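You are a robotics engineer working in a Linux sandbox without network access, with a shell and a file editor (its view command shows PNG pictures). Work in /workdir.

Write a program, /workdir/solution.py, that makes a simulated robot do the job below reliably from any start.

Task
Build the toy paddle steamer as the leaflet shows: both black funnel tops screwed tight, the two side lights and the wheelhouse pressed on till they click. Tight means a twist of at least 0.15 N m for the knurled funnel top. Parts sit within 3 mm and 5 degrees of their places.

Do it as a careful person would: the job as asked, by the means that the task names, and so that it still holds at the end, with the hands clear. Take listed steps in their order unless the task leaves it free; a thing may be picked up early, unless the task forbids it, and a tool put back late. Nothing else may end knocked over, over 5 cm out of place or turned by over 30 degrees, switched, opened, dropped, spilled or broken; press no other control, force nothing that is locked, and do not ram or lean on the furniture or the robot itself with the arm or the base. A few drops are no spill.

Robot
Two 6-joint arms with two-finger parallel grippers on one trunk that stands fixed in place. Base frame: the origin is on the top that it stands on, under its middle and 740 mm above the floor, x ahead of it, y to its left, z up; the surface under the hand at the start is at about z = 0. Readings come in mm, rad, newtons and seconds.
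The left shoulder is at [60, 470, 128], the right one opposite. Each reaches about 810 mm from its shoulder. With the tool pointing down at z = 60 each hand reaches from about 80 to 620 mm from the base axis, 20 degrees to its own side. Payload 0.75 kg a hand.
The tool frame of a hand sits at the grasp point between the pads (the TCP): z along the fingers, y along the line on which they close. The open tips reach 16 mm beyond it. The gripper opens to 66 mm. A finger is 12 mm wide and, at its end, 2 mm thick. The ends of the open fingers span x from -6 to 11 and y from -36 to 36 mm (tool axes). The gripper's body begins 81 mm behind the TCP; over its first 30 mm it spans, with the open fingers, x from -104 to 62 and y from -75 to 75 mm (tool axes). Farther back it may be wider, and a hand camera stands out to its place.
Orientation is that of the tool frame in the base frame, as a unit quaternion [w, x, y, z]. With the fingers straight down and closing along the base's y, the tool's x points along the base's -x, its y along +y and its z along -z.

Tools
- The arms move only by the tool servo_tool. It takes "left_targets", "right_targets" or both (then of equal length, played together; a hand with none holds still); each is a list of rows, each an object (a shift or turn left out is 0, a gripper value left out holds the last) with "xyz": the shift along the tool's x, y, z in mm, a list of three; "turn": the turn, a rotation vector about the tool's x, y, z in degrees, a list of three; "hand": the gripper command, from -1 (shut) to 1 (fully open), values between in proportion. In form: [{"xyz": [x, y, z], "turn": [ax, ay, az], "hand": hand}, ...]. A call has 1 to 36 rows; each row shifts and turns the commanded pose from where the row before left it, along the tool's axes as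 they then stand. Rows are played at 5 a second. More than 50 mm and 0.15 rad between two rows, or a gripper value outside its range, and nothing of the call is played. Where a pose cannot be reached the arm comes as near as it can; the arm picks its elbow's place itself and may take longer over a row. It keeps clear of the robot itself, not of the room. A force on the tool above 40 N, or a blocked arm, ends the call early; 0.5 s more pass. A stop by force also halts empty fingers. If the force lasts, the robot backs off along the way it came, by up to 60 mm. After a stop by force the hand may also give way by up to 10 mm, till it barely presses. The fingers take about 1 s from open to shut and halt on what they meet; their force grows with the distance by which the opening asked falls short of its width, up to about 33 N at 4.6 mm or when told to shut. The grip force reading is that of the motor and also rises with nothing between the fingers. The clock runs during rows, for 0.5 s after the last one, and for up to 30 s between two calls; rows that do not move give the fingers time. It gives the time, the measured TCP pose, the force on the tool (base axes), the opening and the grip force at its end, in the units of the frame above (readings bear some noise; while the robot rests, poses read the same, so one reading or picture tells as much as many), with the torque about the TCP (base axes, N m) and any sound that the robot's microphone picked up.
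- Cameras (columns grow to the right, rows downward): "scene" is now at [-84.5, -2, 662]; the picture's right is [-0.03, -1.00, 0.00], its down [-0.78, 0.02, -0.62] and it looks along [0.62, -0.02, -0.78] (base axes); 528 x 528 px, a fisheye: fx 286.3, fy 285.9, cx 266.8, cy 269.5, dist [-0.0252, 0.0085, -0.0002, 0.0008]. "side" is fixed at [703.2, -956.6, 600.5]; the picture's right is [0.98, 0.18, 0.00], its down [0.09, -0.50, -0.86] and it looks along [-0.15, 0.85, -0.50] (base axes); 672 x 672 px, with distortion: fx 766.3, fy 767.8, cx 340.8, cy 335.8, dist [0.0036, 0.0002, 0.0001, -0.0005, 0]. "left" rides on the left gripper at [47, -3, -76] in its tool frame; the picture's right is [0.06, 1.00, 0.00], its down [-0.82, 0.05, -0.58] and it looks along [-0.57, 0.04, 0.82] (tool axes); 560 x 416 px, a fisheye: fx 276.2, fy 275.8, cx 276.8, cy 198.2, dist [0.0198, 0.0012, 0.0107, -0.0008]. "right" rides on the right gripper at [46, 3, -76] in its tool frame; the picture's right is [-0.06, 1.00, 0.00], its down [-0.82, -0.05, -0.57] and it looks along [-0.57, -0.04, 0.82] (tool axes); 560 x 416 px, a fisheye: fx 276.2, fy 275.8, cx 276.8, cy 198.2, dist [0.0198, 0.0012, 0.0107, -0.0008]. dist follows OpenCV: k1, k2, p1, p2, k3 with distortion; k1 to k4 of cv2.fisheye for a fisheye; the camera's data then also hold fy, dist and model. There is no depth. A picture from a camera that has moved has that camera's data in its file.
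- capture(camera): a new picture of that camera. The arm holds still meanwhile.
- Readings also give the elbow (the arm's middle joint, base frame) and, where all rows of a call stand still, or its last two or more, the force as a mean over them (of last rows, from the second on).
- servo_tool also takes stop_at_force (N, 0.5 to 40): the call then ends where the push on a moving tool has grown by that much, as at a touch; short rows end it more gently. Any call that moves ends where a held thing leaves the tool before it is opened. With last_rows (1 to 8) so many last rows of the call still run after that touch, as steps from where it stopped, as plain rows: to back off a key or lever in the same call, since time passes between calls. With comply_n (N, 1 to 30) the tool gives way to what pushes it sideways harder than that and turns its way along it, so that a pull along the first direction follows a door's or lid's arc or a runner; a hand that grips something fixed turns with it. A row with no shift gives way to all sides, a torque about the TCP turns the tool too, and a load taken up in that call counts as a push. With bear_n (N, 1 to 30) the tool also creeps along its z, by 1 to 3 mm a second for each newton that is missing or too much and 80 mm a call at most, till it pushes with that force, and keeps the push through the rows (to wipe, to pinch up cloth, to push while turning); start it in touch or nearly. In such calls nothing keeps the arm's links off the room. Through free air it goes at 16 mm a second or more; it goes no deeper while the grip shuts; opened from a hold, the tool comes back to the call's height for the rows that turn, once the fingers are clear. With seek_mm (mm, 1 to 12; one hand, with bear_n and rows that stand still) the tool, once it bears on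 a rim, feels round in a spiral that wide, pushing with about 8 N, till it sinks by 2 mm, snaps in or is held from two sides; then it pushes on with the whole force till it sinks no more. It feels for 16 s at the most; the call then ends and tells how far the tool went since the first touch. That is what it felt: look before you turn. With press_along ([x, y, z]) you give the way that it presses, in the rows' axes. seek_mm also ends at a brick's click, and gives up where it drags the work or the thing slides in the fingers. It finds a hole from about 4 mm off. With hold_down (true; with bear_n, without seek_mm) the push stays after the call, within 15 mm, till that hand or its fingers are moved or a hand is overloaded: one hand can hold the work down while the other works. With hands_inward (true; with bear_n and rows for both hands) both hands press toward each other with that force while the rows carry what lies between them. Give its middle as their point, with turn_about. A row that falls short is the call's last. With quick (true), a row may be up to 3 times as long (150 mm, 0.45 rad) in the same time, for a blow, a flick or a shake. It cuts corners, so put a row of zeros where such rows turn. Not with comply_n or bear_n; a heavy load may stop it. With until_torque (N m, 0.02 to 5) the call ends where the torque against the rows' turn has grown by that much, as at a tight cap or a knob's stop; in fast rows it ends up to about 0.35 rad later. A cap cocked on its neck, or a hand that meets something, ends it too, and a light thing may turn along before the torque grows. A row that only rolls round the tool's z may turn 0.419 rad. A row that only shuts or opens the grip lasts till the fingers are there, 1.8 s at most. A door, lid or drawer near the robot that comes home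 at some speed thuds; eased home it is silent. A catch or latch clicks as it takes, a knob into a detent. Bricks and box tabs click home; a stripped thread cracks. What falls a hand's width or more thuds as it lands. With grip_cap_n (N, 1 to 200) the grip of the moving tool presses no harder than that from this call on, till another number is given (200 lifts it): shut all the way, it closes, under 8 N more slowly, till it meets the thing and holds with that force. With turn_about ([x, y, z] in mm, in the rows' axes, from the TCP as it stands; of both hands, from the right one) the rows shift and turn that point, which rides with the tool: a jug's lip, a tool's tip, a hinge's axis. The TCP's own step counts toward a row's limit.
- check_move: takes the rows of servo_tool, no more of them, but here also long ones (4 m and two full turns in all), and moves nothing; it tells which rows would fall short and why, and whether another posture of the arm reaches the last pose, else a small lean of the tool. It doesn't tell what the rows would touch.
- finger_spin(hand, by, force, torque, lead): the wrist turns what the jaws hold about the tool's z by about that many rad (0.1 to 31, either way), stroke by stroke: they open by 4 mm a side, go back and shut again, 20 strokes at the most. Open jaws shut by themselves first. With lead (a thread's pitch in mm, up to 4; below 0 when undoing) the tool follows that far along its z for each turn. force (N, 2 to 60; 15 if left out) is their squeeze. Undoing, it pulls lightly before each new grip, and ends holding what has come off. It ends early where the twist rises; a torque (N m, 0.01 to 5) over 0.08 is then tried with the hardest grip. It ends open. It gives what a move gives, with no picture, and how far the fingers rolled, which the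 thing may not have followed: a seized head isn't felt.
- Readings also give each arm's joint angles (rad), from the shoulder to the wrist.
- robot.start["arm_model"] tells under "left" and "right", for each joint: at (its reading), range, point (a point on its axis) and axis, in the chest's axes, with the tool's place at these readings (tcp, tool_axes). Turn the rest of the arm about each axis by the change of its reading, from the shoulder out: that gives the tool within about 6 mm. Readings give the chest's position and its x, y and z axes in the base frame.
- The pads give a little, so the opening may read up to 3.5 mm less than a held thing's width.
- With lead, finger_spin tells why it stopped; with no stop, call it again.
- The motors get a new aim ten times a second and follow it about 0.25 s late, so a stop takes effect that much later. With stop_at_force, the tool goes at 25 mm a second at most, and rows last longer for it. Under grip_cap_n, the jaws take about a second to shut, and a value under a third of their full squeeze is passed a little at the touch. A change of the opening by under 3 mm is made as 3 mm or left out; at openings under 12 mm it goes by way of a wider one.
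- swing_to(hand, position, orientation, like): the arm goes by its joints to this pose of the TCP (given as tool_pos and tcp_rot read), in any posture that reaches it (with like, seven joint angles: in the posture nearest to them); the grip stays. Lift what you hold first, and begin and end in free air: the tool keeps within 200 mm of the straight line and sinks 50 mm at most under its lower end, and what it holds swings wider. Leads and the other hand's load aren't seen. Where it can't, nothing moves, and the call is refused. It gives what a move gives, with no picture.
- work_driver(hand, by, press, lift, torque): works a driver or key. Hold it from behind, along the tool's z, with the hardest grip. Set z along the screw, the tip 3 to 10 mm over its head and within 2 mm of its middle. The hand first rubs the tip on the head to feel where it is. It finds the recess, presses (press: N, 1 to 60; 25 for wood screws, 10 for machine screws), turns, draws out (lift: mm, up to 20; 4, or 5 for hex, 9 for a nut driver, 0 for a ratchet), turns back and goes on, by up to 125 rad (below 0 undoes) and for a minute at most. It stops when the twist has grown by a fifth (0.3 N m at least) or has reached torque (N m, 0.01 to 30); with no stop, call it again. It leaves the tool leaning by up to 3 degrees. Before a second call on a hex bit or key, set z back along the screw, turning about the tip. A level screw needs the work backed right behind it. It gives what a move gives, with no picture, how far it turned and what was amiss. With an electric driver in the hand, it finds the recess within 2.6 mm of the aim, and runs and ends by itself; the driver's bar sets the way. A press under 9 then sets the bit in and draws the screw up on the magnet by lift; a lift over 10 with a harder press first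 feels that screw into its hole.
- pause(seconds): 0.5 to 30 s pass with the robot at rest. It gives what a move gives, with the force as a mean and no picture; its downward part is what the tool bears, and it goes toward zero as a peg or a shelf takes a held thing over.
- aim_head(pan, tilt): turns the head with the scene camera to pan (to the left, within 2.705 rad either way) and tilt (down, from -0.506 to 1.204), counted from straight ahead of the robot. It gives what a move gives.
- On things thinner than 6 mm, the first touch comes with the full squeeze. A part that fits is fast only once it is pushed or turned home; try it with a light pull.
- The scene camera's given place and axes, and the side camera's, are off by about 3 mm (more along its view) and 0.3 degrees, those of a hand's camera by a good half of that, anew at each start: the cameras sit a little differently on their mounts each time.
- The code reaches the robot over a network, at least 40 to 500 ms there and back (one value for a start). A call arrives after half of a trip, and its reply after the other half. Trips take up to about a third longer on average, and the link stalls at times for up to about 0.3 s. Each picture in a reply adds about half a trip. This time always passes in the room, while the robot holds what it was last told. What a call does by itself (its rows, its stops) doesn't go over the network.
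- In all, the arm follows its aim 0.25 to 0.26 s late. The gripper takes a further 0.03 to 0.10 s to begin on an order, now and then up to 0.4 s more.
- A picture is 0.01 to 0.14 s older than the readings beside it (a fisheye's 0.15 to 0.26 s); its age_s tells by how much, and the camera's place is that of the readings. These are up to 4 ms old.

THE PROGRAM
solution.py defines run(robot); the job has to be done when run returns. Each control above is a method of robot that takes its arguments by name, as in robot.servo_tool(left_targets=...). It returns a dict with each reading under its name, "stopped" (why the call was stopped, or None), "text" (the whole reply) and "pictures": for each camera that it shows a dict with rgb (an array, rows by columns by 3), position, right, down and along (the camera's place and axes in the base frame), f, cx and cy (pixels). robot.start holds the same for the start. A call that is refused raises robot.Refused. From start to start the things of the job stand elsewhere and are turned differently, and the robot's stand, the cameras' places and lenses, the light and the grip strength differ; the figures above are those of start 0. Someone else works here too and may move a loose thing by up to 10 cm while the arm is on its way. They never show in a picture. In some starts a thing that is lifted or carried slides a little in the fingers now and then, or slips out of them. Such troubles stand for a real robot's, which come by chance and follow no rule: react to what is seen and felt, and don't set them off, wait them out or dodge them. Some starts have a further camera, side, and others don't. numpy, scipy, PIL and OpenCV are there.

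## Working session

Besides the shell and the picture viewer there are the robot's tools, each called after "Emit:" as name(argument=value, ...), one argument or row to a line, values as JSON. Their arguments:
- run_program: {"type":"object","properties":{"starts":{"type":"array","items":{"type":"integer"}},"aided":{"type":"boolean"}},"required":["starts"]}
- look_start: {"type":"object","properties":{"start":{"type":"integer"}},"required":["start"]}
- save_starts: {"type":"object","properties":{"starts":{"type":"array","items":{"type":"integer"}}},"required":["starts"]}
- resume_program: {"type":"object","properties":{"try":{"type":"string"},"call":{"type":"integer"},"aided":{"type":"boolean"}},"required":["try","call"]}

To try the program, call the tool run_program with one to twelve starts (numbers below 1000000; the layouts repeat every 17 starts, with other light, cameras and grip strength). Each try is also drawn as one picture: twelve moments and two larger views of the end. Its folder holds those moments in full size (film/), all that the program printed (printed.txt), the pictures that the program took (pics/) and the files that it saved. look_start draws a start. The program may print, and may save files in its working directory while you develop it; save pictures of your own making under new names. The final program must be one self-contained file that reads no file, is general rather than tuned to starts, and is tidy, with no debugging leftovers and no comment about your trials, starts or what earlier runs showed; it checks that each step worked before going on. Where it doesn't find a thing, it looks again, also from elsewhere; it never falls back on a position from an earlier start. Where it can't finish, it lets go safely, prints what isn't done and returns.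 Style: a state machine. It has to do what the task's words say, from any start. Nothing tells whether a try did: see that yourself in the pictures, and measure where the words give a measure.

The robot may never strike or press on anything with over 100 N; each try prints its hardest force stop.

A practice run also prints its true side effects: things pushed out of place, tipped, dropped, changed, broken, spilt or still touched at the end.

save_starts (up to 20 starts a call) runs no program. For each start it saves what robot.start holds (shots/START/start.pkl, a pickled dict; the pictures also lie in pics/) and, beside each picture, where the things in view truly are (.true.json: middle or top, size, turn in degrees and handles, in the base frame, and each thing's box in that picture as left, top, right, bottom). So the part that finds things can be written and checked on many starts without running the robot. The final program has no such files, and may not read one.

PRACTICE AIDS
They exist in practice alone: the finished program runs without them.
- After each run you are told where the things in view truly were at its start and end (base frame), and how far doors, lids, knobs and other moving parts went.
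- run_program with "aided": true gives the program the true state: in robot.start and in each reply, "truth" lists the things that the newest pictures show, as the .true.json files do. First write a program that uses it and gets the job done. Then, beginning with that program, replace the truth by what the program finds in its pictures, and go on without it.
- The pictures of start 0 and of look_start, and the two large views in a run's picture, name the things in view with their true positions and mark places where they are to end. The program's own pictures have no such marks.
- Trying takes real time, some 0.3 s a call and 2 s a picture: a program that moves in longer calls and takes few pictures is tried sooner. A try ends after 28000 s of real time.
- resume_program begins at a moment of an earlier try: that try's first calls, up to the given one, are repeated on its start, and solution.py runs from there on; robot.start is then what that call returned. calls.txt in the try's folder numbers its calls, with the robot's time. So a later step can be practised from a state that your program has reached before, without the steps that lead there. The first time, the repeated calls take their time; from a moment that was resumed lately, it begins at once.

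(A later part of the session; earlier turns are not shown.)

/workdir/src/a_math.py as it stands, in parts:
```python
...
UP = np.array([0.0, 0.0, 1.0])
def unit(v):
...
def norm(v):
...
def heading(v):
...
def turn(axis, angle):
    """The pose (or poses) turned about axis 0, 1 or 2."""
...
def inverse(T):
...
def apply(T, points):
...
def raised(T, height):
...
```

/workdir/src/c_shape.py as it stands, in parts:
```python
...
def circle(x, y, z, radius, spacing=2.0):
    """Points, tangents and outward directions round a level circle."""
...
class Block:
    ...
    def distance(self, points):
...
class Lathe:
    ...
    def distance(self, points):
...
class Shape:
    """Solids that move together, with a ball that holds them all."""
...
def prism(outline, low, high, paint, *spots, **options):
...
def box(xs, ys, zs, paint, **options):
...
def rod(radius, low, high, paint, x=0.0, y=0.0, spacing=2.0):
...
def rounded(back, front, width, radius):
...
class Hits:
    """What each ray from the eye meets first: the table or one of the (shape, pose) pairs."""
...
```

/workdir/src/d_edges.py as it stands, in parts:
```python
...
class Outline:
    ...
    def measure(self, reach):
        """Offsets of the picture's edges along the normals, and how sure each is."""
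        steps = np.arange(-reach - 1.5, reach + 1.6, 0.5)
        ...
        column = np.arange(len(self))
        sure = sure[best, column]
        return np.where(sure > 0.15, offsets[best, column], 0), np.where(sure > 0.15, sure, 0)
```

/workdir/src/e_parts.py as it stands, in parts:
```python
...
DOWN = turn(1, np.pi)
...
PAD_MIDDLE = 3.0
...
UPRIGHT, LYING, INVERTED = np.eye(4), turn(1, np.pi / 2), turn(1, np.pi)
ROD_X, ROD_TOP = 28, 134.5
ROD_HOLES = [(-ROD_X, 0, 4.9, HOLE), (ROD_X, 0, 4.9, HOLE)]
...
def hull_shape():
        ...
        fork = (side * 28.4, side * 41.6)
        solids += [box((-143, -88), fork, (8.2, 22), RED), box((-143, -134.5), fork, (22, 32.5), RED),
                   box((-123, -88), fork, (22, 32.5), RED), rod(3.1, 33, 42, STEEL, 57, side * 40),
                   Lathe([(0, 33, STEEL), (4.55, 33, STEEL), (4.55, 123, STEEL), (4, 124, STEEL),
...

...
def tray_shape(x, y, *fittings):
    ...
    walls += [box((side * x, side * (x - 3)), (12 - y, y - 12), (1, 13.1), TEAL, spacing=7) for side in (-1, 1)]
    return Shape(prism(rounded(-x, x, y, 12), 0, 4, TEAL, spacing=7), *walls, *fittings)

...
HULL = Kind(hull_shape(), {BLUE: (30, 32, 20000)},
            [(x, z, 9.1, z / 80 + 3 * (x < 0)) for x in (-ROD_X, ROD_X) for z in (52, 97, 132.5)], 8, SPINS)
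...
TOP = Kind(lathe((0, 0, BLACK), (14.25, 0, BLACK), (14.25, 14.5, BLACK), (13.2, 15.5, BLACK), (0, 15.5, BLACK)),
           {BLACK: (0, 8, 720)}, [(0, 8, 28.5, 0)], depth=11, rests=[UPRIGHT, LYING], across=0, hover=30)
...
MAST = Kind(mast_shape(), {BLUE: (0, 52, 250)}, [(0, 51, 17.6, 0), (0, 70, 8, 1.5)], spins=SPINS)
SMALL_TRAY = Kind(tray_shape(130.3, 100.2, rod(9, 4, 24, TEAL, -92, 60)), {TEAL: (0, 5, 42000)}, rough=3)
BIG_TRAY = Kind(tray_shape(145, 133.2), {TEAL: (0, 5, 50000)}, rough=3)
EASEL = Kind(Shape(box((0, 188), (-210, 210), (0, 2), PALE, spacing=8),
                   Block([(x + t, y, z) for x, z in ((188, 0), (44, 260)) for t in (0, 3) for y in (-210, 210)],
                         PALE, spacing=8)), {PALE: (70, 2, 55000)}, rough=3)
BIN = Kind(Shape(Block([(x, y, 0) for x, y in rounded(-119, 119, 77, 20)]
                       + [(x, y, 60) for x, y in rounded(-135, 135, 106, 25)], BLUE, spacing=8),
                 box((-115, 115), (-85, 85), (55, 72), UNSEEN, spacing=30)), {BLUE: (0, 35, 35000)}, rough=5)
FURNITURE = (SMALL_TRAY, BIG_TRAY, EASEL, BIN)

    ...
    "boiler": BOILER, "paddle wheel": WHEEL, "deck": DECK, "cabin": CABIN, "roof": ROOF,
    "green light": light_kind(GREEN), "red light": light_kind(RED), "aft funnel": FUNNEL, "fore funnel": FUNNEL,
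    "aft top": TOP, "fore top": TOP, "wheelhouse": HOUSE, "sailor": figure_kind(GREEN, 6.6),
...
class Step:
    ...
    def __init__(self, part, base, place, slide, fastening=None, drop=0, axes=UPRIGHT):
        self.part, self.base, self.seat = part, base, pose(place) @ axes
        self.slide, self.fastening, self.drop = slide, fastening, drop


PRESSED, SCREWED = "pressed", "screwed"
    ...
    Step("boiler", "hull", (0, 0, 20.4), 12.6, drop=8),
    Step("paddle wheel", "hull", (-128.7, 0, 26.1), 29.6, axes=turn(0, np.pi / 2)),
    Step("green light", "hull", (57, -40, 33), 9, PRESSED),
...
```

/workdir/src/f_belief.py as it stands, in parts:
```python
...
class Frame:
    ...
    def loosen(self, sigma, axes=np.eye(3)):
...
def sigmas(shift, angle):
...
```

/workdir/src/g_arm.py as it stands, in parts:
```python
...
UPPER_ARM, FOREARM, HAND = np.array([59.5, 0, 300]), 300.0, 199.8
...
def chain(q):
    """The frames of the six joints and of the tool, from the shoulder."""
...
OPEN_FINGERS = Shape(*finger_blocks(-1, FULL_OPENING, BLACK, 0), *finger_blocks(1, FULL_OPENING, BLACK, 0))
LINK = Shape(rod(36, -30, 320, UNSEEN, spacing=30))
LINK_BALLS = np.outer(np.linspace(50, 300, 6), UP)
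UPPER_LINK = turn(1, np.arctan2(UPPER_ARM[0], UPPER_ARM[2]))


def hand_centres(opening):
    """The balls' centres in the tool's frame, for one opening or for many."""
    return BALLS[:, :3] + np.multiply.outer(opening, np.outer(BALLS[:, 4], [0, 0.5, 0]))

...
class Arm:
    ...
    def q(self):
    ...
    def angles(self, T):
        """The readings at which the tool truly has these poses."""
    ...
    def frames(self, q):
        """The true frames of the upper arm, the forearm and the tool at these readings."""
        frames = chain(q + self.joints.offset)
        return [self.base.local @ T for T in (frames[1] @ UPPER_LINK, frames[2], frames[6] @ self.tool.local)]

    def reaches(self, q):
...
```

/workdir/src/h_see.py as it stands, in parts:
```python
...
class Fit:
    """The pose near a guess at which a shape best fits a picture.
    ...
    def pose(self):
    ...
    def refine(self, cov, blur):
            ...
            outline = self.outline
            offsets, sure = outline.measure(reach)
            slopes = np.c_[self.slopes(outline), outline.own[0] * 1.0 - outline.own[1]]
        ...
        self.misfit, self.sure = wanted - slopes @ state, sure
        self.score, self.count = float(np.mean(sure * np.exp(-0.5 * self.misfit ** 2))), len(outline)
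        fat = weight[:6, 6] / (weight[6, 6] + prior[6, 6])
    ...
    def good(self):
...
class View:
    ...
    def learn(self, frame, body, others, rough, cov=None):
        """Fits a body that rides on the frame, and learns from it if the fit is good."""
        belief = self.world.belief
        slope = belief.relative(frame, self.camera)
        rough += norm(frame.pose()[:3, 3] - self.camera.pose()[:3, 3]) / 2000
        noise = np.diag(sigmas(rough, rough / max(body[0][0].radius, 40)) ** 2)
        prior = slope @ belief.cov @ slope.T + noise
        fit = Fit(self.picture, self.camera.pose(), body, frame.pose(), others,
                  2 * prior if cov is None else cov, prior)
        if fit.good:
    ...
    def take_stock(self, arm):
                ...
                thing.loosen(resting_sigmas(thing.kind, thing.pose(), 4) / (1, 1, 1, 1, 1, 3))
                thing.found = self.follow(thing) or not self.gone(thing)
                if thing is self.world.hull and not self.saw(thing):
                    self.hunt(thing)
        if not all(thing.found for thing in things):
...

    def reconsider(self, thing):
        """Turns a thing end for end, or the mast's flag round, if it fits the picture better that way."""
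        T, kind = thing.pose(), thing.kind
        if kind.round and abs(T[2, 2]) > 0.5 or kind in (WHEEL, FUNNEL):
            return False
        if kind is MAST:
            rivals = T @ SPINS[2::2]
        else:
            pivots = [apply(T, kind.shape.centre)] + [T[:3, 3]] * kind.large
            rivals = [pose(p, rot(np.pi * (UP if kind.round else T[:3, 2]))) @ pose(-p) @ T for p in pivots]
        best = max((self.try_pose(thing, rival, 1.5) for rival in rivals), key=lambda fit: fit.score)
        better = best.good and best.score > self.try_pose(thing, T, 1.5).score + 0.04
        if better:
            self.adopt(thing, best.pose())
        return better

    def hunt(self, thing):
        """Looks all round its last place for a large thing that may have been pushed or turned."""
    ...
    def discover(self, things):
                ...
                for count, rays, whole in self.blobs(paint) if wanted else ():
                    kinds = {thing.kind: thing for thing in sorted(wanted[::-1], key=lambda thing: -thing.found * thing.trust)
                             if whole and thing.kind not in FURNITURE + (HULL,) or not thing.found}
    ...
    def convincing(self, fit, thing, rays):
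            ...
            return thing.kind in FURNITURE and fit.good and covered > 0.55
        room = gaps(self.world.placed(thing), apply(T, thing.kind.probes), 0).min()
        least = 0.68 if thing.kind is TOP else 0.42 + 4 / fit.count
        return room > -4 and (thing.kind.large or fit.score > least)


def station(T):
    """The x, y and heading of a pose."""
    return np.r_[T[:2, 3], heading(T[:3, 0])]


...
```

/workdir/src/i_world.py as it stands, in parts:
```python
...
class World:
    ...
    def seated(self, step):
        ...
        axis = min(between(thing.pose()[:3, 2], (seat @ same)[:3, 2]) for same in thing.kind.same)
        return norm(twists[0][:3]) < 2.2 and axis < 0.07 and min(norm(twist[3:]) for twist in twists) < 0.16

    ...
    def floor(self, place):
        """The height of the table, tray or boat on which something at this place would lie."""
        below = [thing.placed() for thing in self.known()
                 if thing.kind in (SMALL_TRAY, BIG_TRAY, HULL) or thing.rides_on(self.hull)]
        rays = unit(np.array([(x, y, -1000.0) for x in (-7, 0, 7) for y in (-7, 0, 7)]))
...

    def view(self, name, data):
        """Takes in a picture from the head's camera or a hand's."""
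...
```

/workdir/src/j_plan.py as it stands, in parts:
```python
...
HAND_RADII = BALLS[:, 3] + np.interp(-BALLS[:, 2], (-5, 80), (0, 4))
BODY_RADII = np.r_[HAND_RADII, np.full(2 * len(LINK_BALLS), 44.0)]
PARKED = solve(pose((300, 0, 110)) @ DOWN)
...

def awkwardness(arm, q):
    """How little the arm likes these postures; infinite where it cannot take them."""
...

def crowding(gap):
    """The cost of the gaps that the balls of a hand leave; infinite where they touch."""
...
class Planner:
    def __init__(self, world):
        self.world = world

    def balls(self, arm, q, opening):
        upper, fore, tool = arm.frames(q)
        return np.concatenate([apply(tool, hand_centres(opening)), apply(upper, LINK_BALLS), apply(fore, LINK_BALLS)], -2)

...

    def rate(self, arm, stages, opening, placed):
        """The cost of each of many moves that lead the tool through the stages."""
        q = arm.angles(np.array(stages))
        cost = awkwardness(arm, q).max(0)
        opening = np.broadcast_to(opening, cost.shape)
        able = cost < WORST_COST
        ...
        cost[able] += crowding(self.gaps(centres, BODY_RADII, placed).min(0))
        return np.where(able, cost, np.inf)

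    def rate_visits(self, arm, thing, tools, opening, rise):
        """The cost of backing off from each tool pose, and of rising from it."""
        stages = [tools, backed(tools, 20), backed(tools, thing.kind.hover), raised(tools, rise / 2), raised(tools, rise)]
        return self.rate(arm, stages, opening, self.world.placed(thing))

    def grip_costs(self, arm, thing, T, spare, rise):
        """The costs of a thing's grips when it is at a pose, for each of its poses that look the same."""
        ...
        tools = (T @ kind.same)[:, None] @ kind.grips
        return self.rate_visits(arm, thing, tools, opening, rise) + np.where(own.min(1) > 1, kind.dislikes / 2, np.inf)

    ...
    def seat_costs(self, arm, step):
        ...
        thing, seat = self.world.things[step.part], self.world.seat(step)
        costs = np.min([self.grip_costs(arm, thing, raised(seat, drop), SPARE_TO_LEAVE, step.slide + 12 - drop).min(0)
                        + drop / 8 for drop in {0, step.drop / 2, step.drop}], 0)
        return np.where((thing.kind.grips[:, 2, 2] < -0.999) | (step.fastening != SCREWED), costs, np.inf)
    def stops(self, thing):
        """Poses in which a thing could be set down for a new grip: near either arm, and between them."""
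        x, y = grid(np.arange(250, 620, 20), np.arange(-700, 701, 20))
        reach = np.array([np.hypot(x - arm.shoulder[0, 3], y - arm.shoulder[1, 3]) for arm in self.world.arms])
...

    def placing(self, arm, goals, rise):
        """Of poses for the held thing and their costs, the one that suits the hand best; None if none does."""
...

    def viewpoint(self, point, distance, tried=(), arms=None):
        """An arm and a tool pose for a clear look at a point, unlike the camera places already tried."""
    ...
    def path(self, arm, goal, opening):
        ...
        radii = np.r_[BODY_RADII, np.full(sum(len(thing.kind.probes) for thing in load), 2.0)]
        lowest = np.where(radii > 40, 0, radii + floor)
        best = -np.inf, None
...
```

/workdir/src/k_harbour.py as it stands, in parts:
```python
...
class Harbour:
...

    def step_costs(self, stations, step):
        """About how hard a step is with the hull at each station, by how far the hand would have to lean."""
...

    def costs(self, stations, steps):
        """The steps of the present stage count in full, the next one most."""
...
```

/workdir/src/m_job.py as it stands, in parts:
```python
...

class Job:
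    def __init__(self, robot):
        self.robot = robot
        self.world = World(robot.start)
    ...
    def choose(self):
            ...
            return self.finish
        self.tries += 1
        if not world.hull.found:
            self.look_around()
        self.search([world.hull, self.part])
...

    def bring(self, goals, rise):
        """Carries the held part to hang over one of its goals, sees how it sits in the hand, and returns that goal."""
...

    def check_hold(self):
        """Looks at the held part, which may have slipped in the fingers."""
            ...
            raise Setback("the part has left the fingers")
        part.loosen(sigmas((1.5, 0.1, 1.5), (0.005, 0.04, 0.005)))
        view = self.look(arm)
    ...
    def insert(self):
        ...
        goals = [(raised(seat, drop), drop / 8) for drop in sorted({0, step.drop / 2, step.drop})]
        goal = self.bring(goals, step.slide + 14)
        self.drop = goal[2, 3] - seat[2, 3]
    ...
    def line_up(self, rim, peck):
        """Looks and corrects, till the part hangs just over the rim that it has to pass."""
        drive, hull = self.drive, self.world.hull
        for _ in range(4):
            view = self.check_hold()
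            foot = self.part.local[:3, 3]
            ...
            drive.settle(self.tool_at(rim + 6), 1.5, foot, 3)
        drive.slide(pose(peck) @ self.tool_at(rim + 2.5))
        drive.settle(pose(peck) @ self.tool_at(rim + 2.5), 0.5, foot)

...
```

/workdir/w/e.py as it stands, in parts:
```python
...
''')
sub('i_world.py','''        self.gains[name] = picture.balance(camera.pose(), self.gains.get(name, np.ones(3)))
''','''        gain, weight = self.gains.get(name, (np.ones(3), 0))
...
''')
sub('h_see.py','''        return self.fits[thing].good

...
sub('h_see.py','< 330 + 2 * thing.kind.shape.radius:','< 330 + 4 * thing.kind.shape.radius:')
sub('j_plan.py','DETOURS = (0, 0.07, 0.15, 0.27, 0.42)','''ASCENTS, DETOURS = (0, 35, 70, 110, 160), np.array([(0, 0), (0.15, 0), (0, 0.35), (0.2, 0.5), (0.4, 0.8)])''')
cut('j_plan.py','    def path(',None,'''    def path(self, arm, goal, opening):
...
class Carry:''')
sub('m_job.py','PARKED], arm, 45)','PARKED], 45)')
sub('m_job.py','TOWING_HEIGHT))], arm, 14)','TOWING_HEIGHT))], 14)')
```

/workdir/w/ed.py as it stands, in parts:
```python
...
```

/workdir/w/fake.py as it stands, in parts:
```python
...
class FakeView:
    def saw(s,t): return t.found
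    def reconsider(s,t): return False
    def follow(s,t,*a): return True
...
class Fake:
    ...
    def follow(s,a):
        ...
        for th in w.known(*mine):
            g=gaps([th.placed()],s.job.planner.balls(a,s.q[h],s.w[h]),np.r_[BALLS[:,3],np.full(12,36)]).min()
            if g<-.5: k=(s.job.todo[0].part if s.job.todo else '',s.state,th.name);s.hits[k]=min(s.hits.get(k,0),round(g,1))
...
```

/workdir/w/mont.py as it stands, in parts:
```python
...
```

View /workdir/w/t.png

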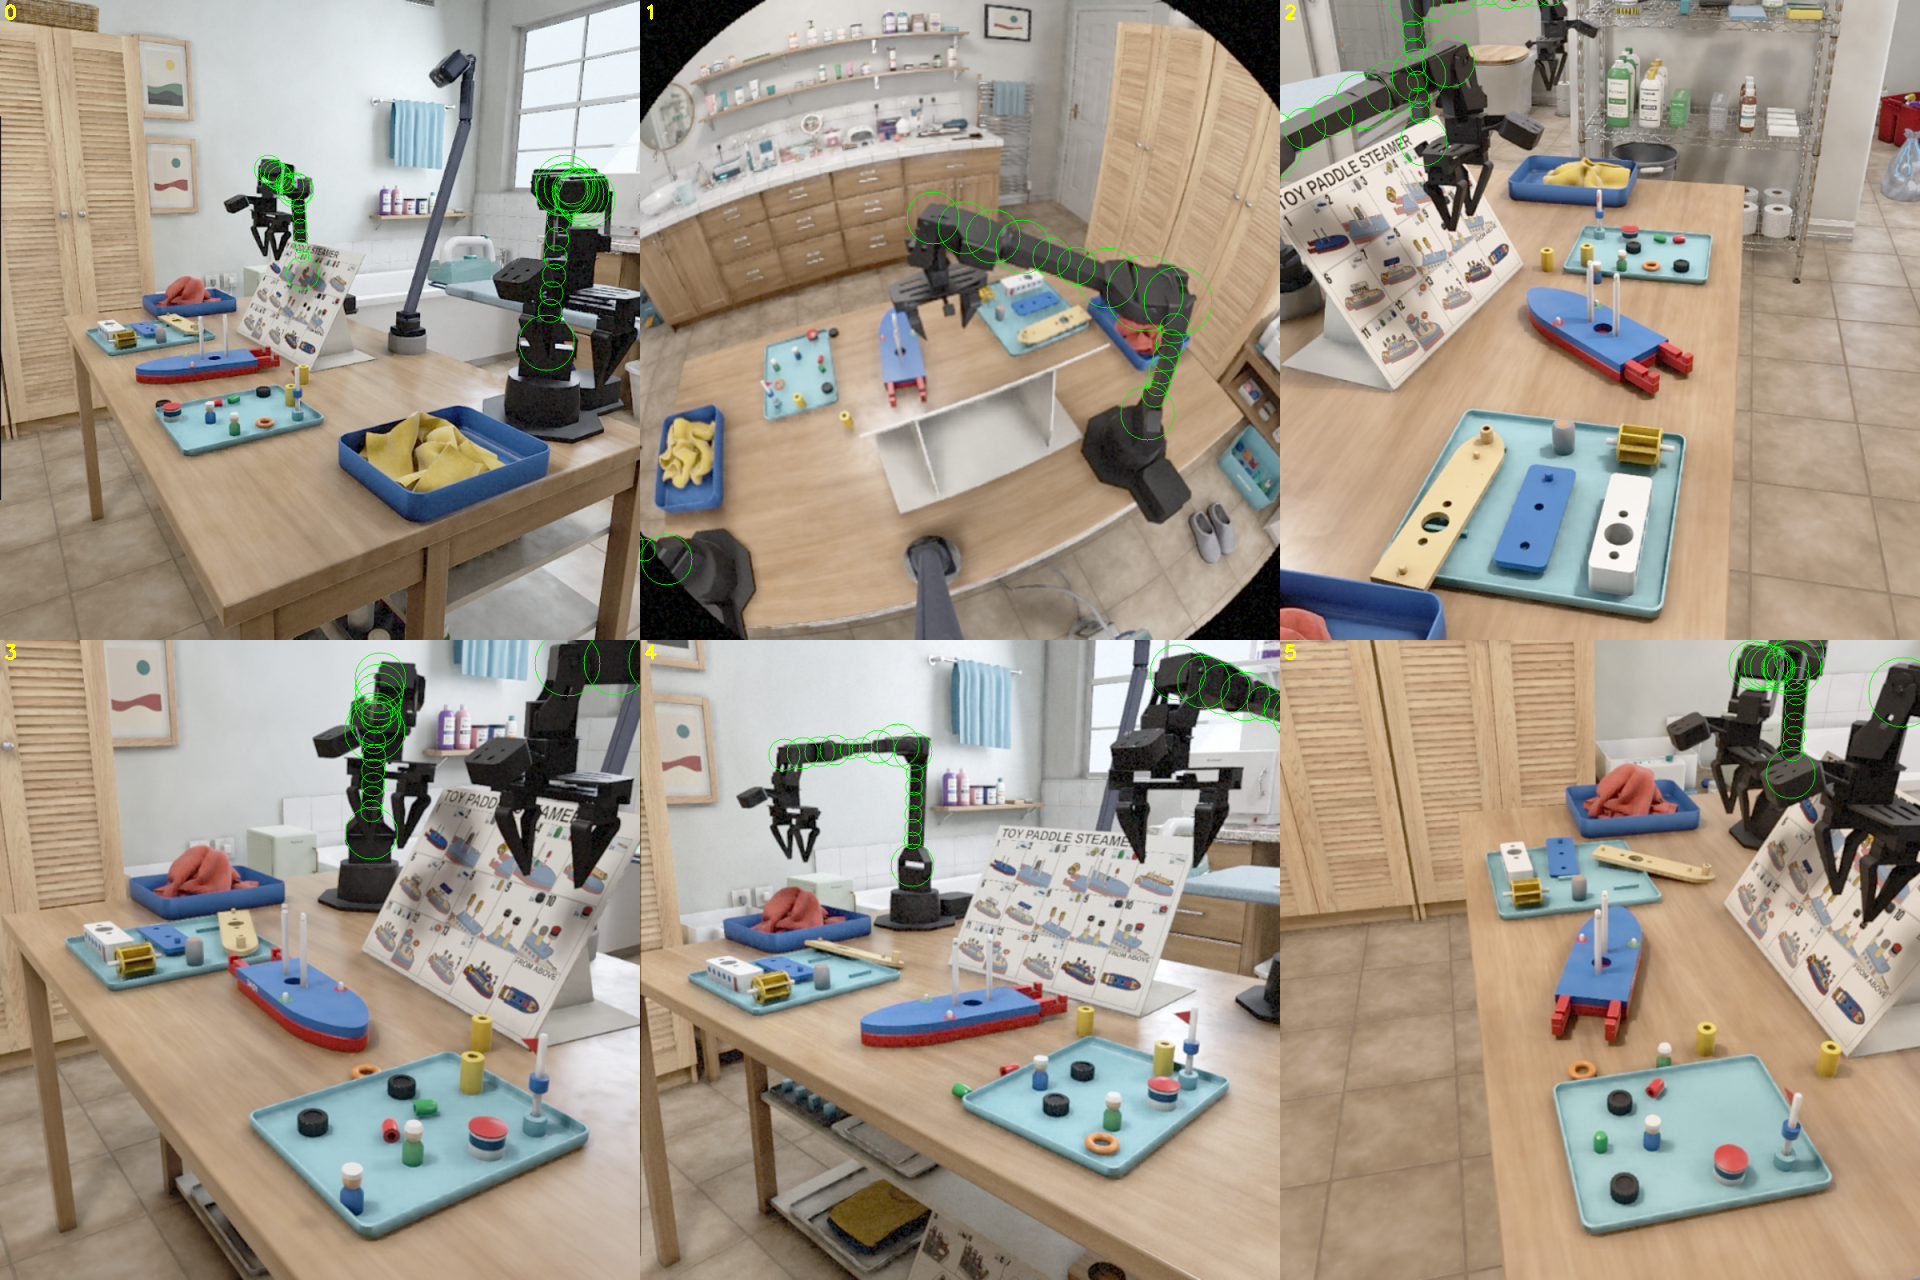

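```bash
cd /workdir/w; export OPENBLAS_NUM_THREADS=1; python - <<'E'
from ed import *
# links
cut('g_arm.py','LINK = Shape(','\n\ndef hand_centres','''LINK = Shape(rod(36, -30, 320, UNSEEN, spacing=30))
UPPER_BALLS = np.array([(0, 0, z, 24) for z in range(80, 241, 32)] + [(5, 0, 290, 50), (55, 0, 300, 55)], float)
FORE_BALLS = np.array([(0, 0, z, 36) for z in (60, 100, 140, 180, 220, 260, 300)], float)
LINK_RADII = np.r_[UPPER_BALLS[:, 3], FORE_BALLS[:, 3]] + 8
''')
sub('g_arm.py','(frames[1] @ UPPER_LINK, frames[2], frames[6] @ self.tool.local)]\n','''(frames[1], frames[2], frames[6] @ self.tool.local)]

    def link_centres(self, q):
        upper, fore, _ = self.frames(q)
        return np.concatenate([apply(upper, UPPER_BALLS[:, :3]), apply(fore, FORE_BALLS[:, :3])], -2)
''')
sub('j_plan.py','np.full(2 * len(LINK_BALLS), 44.0)]','LINK_RADII]')
sub('j_plan.py','''        upper, fore, tool = arm.frames(q)
        return np.concatenate([apply(tool, hand_centres(opening)), apply(upper, LINK_BALLS), apply(fore, LINK_BALLS)], -2)''',
'''        return np.concatenate([apply(arm.frames(q)[2], hand_centres(opening)), arm.link_centres(q)], -2)''')
sub('j_plan.py','lowest = np.where(radii > 40, 0, radii + floor)','lowest = np.where(radii > 30, 0, radii + floor)')
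# harbour: links against furniture
cut('k_harbour.py','    def step_costs(','    def costs(','''    def hindrance(self, arm, points, leans):
        """How much the furniture is in the way of an arm that reaches for each point."""
        _, first, back = np.unique(points[:, :2] // 20 @ (1000, 1), return_index=True, return_inverse=True)
        points, leans = points[first], leans[first]
        tools = pose(points) @ turn(2, heading(points - arm.shoulder[:3, 3])) @ turn(1, -leans) @ DOWN
        furniture = [thing.placed() for thing in self.world.known() if thing.kind in FURNITURE]
        gap = gaps(furniture, arm.link_centres(arm.angles(tools)), LINK_RADII).min(1)
        return np.clip(4 - gap / 3, 0, 14)[back]

    def step_costs(self, stations, step):
        """About how hard a step is with the hull at each station, by how far the hand would have to lean."""
        world, thing = self.world, self.world.things[step.part]
        pinch = (thing.kind.grips[thing.kind.dislikes.argmin()] @ pose((PAD_MIDDLE, 0, 13)))[:3, 3]
        seated = apply(inverse(world.hull.pose()) @ world.seat(step), pinch)
        points = apply(station_poses(stations), seated[None])[:, 0]
        wrist_height = seated[2] + max(step.slide + 12, HULL.hover) + 85
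        upright_reach = np.sqrt(588 ** 2 - wrist_height ** 2) - 15 * (step.fastening == SCREWED)
        costs = []
        for arm in world.arms:
            out = points - arm.shoulder[:3, 3]
            beyond = np.maximum(np.hypot(out[:, 0], out[:, 1]) - upright_reach, 0)
            share = np.abs(np.cos(heading(out) - stations[:, 2])) if thing.kind.large else 1
            cost = (beyond / {SCREWED: 5, PRESSED: 60}.get(step.fastening, 10 + 85 * share)) ** 2
            foreign = thing.found and thing.pose()[1, 3] * arm.side < 0
            costs.append(cost + self.hindrance(arm, points + 13 * UP, np.minimum(beyond / HAND, 1))
                         + foreign * RESTAGING_COST * (10 if thing.kind is MAST else 2))
        return np.min(costs, 0)

''')
# care, restlessness
cut('j_plan.py','def awkwardness(','def crowding','''def awkwardness(arm, q, care=0):
    """How little the arm likes these postures; infinite where it cannot take them.

    Work that needs care is best done upright, with no load on the soft roll joint of the forearm.
    """
    lean = np.arccos(np.clip(-chain(q + arm.joints.offset)[6][..., 2, 2], -1, 1))
    cost = ((np.maximum(0.8 - q[..., 2], 0) / 0.25) ** 2 + (0.6 + care) * q[..., 3] ** 2 + (q[..., 5] / 3) ** 2
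            + (np.maximum(0.7 - q[..., 4], 0) / 0.3) ** 2 + (np.maximum(q[..., 4] - 1.9, 0) / 0.15) ** 2
            + (np.maximum(np.abs(q[..., 5]) - 2.6, 0) / 0.2) ** 2 + (1.8 + care / 2) * lean ** 2)
    return np.where(arm.reaches(q), cost, np.inf)


''')
sub('j_plan.py','''    def __init__(self, world):
        self.world = world

    def balls''','''    """Chooses the cheapest moves; when restless, as after a failure, it blurs the costs to find others."""

    def __init__(self, world):
        self.world = world
        self.restless, self.random = 0, np.random.default_rng(0)

    def balls''')
sub('j_plan.py','def rate(self, arm, stages, opening, placed):','def rate(self, arm, stages, opening, placed, care=0):')
sub('j_plan.py','cost = awkwardness(arm, q).max(0)\n','cost = awkwardness(arm, q, care).max(0)\n')
sub('j_plan.py','        return np.where(able, cost, np.inf)\n','        return np.where(able, cost + self.restless * self.random.random(cost.shape) ** 0.3, np.inf)\n')
sub('j_plan.py','def rate_visits(self, arm, thing, tools, opening, rise):','def rate_visits(self, arm, thing, tools, opening, rise, care):')
sub('j_plan.py','return self.rate(arm, stages, opening, self.world.placed(thing))','return self.rate(arm, stages, opening, self.world.placed(thing), care)')
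sub('j_plan.py','def grip_costs(self, arm, thing, T, spare, rise):','def grip_costs(self, arm, thing, T, spare, rise, care=0):')
sub('j_plan.py','self.rate_visits(arm, thing, tools, opening, rise) + np','self.rate_visits(arm, thing, tools, opening, rise, care) + np')
sub('j_plan.py','''step.slide + 12 - drop).min(0)
''','''step.slide + 12 - drop, step.care).min(0)
''')
sub('j_plan.py','np.arange(250, 620, 20)','np.arange(330, 620, 20)')
cut('j_plan.py','    def placing(','    def viewpoint','''    def placings(self, arm, goals, rise, care):
        """Of poses for the held thing and their costs, the few that suit the hand best."""
        thing = arm.held
        poses = np.array([T @ same for T, _ in goals for same in thing.kind.same])
        costs = self.rate_visits(arm, thing, poses @ inverse(thing.local), opened(arm.width, SPARE_TO_LEAVE), rise, care)
        costs += np.repeat([cost for _, cost in goals], len(thing.kind.same))
        return poses[np.argsort(costs)[:min(6, np.isfinite(costs).sum())]]

''')
cut('m_job.py','    def bring(','    def check_hold','''    def bring(self, goals, rise, care=0):
        """Carries the held part to hang over one of its goals, and returns that goal."""
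        arm = self.arm
        for goal in self.planner.placings(arm, goals, rise, care):
            with suppress(NoPath):
                self.go_to(arm, raised(goal, rise) @ inverse(arm.held.local))
                return goal
        raise Setback("the part cannot be placed with this grip")

''')
sub('m_job.py','goal = self.bring(goals, step.slide + 14)','goal = self.bring(goals, step.slide + 14, step.care)')
sub('e_parts.py','        self.slide, self.fastening, self.drop = slide, fastening, drop\n','        self.slide, self.fastening, self.drop = slide, fastening, drop\n        self.care = 6 if fastening else 1\n')
sub('m_job.py','part.loosen(sigmas((1.5, 0.1, 1.5), (0.005, 0.04, 0.005)))','''part.loosen(sigmas((0.3, 0.1, 0.3), (0.005, 0.03, 0.005)))
        part.loosen(sigmas((0, 0, 0.8), 0), arm.tool.pose()[:3, :3].T)''')
cut('m_job.py','PECKS = ','\n\nclass Job','PECKS = (0, 0, 1.2, -1.2, 2.4, -2.4, 0.6, -0.6, 1.8, -1.8, 3.5, -3.5)\n')
sub('m_job.py','''        drive.slide(pose(peck) @ self.tool_at(rim + 2.5))
        drive.settle(pose(peck) @ self.tool_at(rim + 2.5), 0.5, foot)''','''        sight = unit((self.part.pose() - self.arm.camera.pose())[:3, 3] * (1, 1, 0))
        target = pose(peck * sight) @ self.tool_at(rim + 2.5)
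        drive.slide(target)
        drive.settle(target, 0.5, foot)''')
sub('m_job.py','''till the part hangs just over the rim that it has to pass."""''','''till the part hangs just over the rim that it has to pass.

        A peck shifts it along the line of sight, where the camera tells least.
        """''')
sub('m_job.py','''        self.tries += 1
        if not world.hull.found:''','''        self.tries += 1
        self.planner.restless = np.clip(self.tries - 3, 0, 3)
        if not world.hull.found:''')
# wheel
sub('e_parts.py','(-128.7, 0, 26.1), 29.6,','(-128.2, 0, 29), 26.7,')
sub('e_parts.py','box((-143, -88), fork, (8.2, 22), RED), box((-143, -134.5), fork, (22, 32.5), RED),\n                   box((-123, -88), fork, (22, 32.5), RED)','box((-143, -88), fork, (8.2, 24.9), RED), box((-143, -134.5), fork, (24.9, 32.5), RED),\n                   box((-123, -88), fork, (24.9, 32.5), RED)')
sub('i_world.py','< 2.2 and axis','< 2.5 and axis')
# shadows do not count against a fit
sub('d_edges.py','''        sure = sure[best, column]
        return np.where(sure > 0.15, offsets[best, column], 0), np.where(sure > 0.15, sure, 0)''','''        sure = sure[best, column]
        lit = np.maximum(np.clip(strip.max((0, 2)) / 0.12 - 0.6, 0, 1), sure)
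        return np.where(sure > 0.15, offsets[best, column], 0), np.where(sure > 0.15, sure, 0), lit''')
sub('d_edges.py','and how sure each is.','how sure each is, and whether it is lit.')
sub('h_see.py','offsets, sure = outline','offsets, sure, lit = outline')
sub('h_see.py','self.score, self.count = float(np.mean(sure * np.exp(-0.5 * self.misfit ** 2))), len(outline)','''self.count = lit.sum()
        self.score = (sure * np.exp(-0.5 * self.misfit ** 2)).sum() / max(self.count, 1)''')
# depth from size is weak
cut('h_see.py','        rough += norm(frame','        prior = slope','''        shape, camera = body[0][0], self.camera.pose()
        sight = apply(inverse(camera) @ frame.pose(), shape.centre)
        blur = rough + norm(sight) / 2000
        noise = np.diag(sigmas(blur, blur / max(shape.radius, 40)) ** 2)
        noise[:3, :3] += np.outer(sight, sight) * (5 * rough / shape.radius) ** 2
''')
sub('h_see.py','fit = Fit(self.picture, self.camera.pose(), body, frame.pose(), others,\n                  2 * prior','fit = Fit(self.picture, camera, body, frame.pose(), others, 2 * prior')
sub('h_see.py','and learns from it if the fit is good."""','and learns from it if the fit is good.\n\n        A rough shape misleads most about its distance.\n        """')
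cut('h_see.py','    def reconsider(','    def hunt(','''    def reconsider(self, thing):
        """Finds a thing afresh from its patch of paint, in case it rests otherwise than was thought."""
        kind, eye = thing.kind, self.camera.pose()[:3, 3]
        thing.found = False
        patches = [(paint, count, rays) for paint in kind.patches for count, rays, _ in self.blobs(paint)
                   if (Hits([thing.placed()], eye, rays).body == 0).mean() > 0.3]
        thing.found = True
        rivals = [self.try_pose(thing, T, 2 + 0.1 * kind.shape.radius) for patch in patches for T in self.guesses(kind, *patch)]
        best = max([fit for fit in rivals if fit.good and self.fits_in(thing, fit.pose())],
                   key=lambda fit: fit.score, default=None)
        better = best is not None and best.score > self.try_pose(thing, thing.pose(), 1.5).score + 0.05
        if better:
            self.adopt(thing, best.pose())
        return better

''')
sub('h_see.py','''                thing.found = self.follow(thing) or not self.gone(thing)
                if thing is self.world.hull and not self.saw(thing):
                    self.hunt(thing)''','''                if not self.follow(thing):
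                    (self.hunt if thing is self.world.hull else self.reconsider)(thing)
                thing.found = not self.gone(thing)''')
cut('h_see.py','        room = gaps(self.world.placed(thing), apply(T, thing.kind.probes), 0).min()','\n\ndef station(','''        least = 0.68 if thing.kind is TOP else 0.42 + 4 / fit.count
        return self.fits_in(thing, T) and (thing.kind.large or fit.score > least)

    def fits_in(self, thing, T):
        """Whether a thing at this pose is outside all others; a tray's thin rim does not count."""
        others = [other.placed() for other in self.world.known(thing) if other.kind not in TRAYS]
        return gaps(others, apply(T, thing.kind.probes), 0).min() > -4
''')
sub('e_parts.py','FURNITURE = (SMALL_TRAY, BIG_TRAY, EASEL, BIN)','TRAYS = (SMALL_TRAY, BIG_TRAY)\nFURNITURE = TRAYS + (EASEL, BIN)')
sub('i_world.py','thing.kind in (SMALL_TRAY, BIG_TRAY, HULL) or','thing.kind in TRAYS + (HULL,) or')
E
sed -i 's/np.r_\[BALLS\[:,3\],np.full(12,36)\]/np.r_[BALLS[:,3],LINK_RADII-8]/' fake.py
python - <<'E'
from core import *
for run,ns in (('011_start1',(23,27,7,8,9)),('011_start4',(25,47,49)),('011_start5',(53,54)),('011_start3',(9,10))):
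    for n in ns:
        job,view=replay(run,n);print(run,n,brief(view))
        if run[-1]=='5': print('    ',job.world.things['green light'].pose()[:3,2:].T)
        if run[-1]=='3': print('    ',job.world.things['mast'].pose()[:3,3])
        if n in(47,49): print('    ',apply(job.part.local,(0,0,10)))
E
python m.py 2 0.7 ../runs/011_start1/v007.jpg ../runs/011_start3/v009.jpg
```

```text
011_start1 23 hull:0.33! paddlew:0.69 deck:0.68 boiler:0.79 bigtray:0.32
011_start1 27 hull:0.29! paddlew:0.52 deck:0.49 boiler:0.37! bigtray:0.59Traceback (most recent call last):
  File "<stdin>", line 4, in <module>
  File "/workdir/w/core.py", line 32, in replay
    if stock: view.take_stock(next(a for a in job.world.arms if a.name==name))
              ~~~~~~~~~~~~~~~^^^^^^^^^^^^^^^^^^^^^^^^^^^^^^^^^^^^^^^^^^^^^^^^^
  File "h_see.py", line 169, in take_stock
  File "h_see.py", line 288, in discover
  File "h_see.py", line 288, in <lambda>
TypeError: The numpy boolean negative, the `-` operator, is not supported, use the `~` operator or the logical_not function instead.
```

View /workdir/w/t.png

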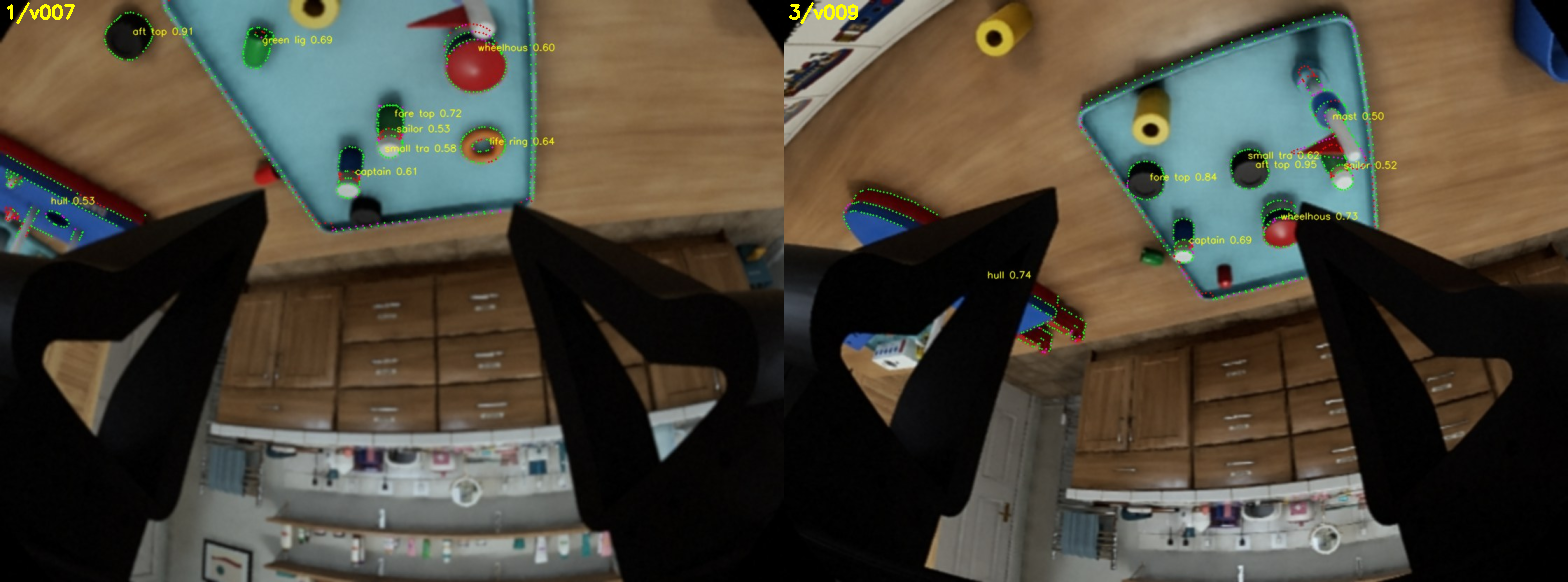

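```bash
cd /workdir/w; export OPENBLAS_NUM_THREADS=1; python - <<'E'
from ed import *
sub('h_see.py','key=lambda thing: -thing.found * thing.trust)','key=lambda thing: -thing.trust * thing.found)')
sub('h_see.py','''        return gaps(others, apply(T, thing.kind.probes), 0).min() > -4''','''        apart = min((norm(apply(T, thing.kind.shape.centre) - apply(S, shape.centre)) for shape, S in others), default=99)
        return apart > 14 and gaps(others, apply(T, thing.kind.probes), 0).min() > -4''')
cut('i_world.py','        below = [thing','    def view(','''        trays = [thing.placed() for thing in self.known() if thing.kind in TRAYS]
        boat = [thing.placed() for thing in self.known() if thing in self.family(self.hull)]
        rays = unit(np.array([(x, y, -1000.0) for x in (-7, 0, 7) for y in (-7, 0, 7)]))
        tray, boat = (1000 - np.minimum(Hits(below, np.r_[place[:2], 1000], rays).depth, 1000) for below in (trays, boat))
        return np.median(np.maximum(np.minimum(tray, TRAY_FLOOR), boat))

''')
sub('e_parts.py','prism(rounded(-x, x, y, 12), 0, 4, TEAL','prism(rounded(-x, x, y, 12), 0, TRAY_FLOOR, TEAL')
sub('e_parts.py','ROD_X, ROD_TOP = 28, 134.5','ROD_X, ROD_TOP, TRAY_FLOOR = 28, 134.5, 4')
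E
python - <<'E'
from core import *
from mont import mont
ims=[]
for run,ns in (('011_start1',(23,27)),('011_start4',(25,49))):
    for n in ns:
        job,view=replay(run,n);f=view.fits[job.world.hull]
        o,s,lit=f.outline.measure(2)
        im=cv2.resize((np.clip(view.picture.rgb,0,1)[:,:,::-1]**.5*255).astype(np.uint8),None,fx=2,fy=2,interpolation=cv2.INTER_CUBIC)
        for p,ss,l,m in zip(f.outline.pixels,s,lit,f.misfit):
            cv2.circle(im,tuple(int(v*2+.5) for v in p),2,(255,255,255) if l<.5 else (0,0,255) if ss==0 else (0,255,0) if ss*np.exp(-.5*m*m)>.4 else (0,200,255),-1)
        ims.append(im[:480,200:]);print(n,f.score,f.count,len(s),np.mean(s[s>0]))
mont(ims,2,'t.png',list(range(4)))
E
```

```text
23 0.32598807218146997 136.18814 153 0.57396126
27 0.2921813618235887 141.28665 154 0.62033683
25 0.36485959244709165 102.64537 117 0.61655253
49 0.447848595716885 341.64682 347 0.666016
```

View /workdir/w/t.png

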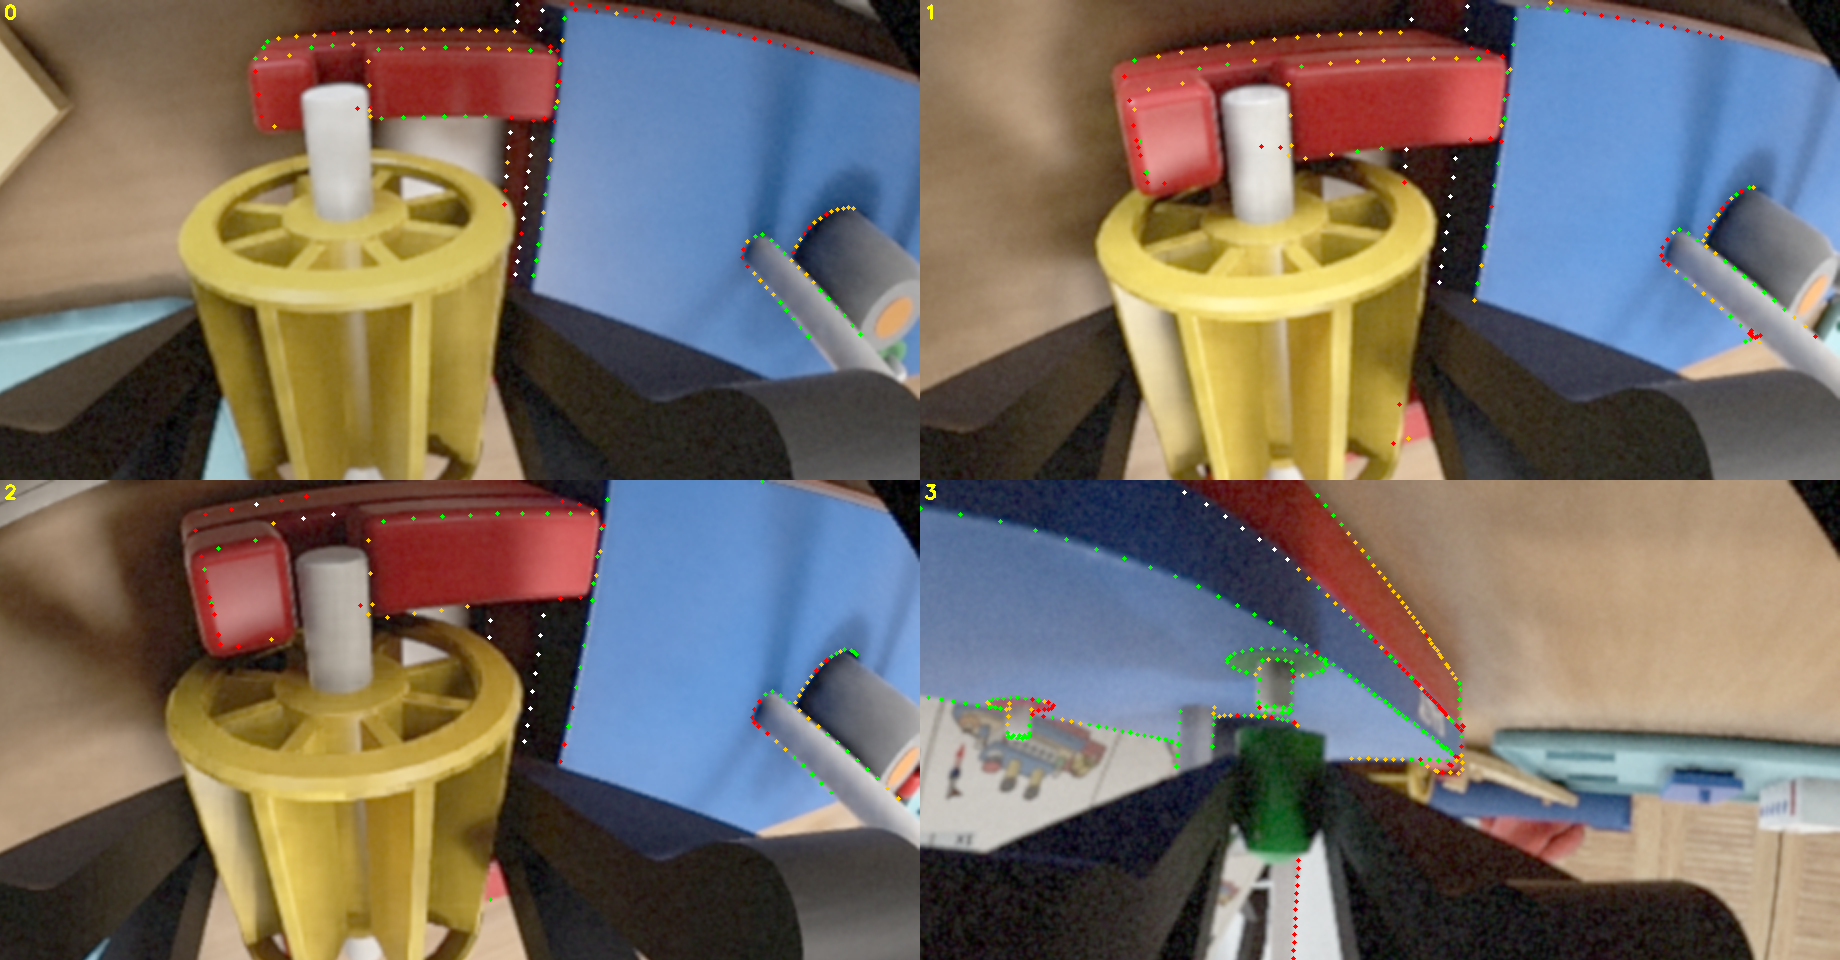

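```bash
cd /workdir/w; export OPENBLAS_NUM_THREADS=1; cat > tune.py <<'E'
from core import *
import re
def views(runs,pattern,most=14,stock=True):
    out=[]
    for run in runs:
        ns=[int(m.group(1)) for l in open(f'/workdir/runs/{run}/dev.txt') for m in [re.search(r'look v(\d+)',l)] if m and re.search(pattern,l)]
        out+=[(run,n) for n in ns]
    return out
def tune(vs,name,make,p,steps,rounds=3,sig=(1.0,.006)):
    """vs: replayed (job,view); name: thing; make(p)->Shape"""
    def total(p):
        sh=make(p);s=[]
        for job,view in vs:
            th=job.world.things[name];body=job.world.body(th);body[0]=(sh,body[0][1])
            f=Fit(view.picture,view.camera.pose(),body,th.pose(),view.around(th),np.diag(sigmas(*sig)**2)*.05,np.diag(sigmas(*sig)**2))
            s.append(f.score)
        return np.mean(s)
    best=total(p);print('start',round(best,3))
    for st in steps:
        for k in p:
            for d in (st,-st):
                moved=False
                while True:
                    q=dict(p);q[k]+=d
                    try: v=total(q)
                    except Exception: break
                    if v>best+.0008: best,p,moved=v,q,True
                    else: break
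                if moved: break
        print(st,round(best,3),{k:round(v,1) for k,v in p.items()},flush=True)
    return p
E
cat > t19.py <<'E'
from tune import *
L=[('011_start1',n) for n in (22,23,25,26,27,33,36,37)]+[('011_start4',n) for n in (22,24,25,33)]+[('011_start3',n) for n in (22,23,26,30)]
vs=[]
for r,n in L:
    j,v=replay(r,n);f=v.fits.get(j.world.hull)
    if f and f.count>60: vs.append((j,v))
print(len(vs))
base=[s for s in HULL.shape.solids if not (isinstance(s,Block) and s.corners[:,0].min()<-100)]
def make(p):
    so=list(base)
    for side in (-1,1):
        fork=(side*p['y0'],side*p['y1'])
        so+=[box((p['x0'],-88),fork,(p['z0'],p['zn']),RED),box((p['x0'],p['x1']),fork,(p['zn'],p['za']),RED),box((p['x2'],-88),fork,(p['zn'],p['zf']),RED)]
    return Shape(*so)
tune(vs,'hull',make,dict(za=38,x0=-143,x1=-134.5,x2=-123,zf=32.5,y0=28.4,y1=41.6,z0=8.2,zn=24.9),(2,1,.5))
E
time python t19.py
```

```text
16
start 0.436
2 0.442 {'za': 38, 'x0': -145, 'x1': -134.5, 'x2': -123, 'zf': 32.5, 'y0': 28.4, 'y1': 41.6, 'z0': 6.2, 'zn': 24.9}
1 0.453 {'za': 37, 'x0': -144, 'x1': -134.5, 'x2': -123, 'zf': 32.5, 'y0': 28.4, 'y1': 41.6, 'z0': 6.2, 'zn': 23.9}
0.5 0.457 {'za': 37, 'x0': -144, 'x1': -134.5, 'x2': -123, 'zf': 32.5, 'y0': 28.4, 'y1': 41.1, 'z0': 6.2, 'zn': 23.9}
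real	0m34.178s
user	0m33.850s
sys	0m0.296s
```

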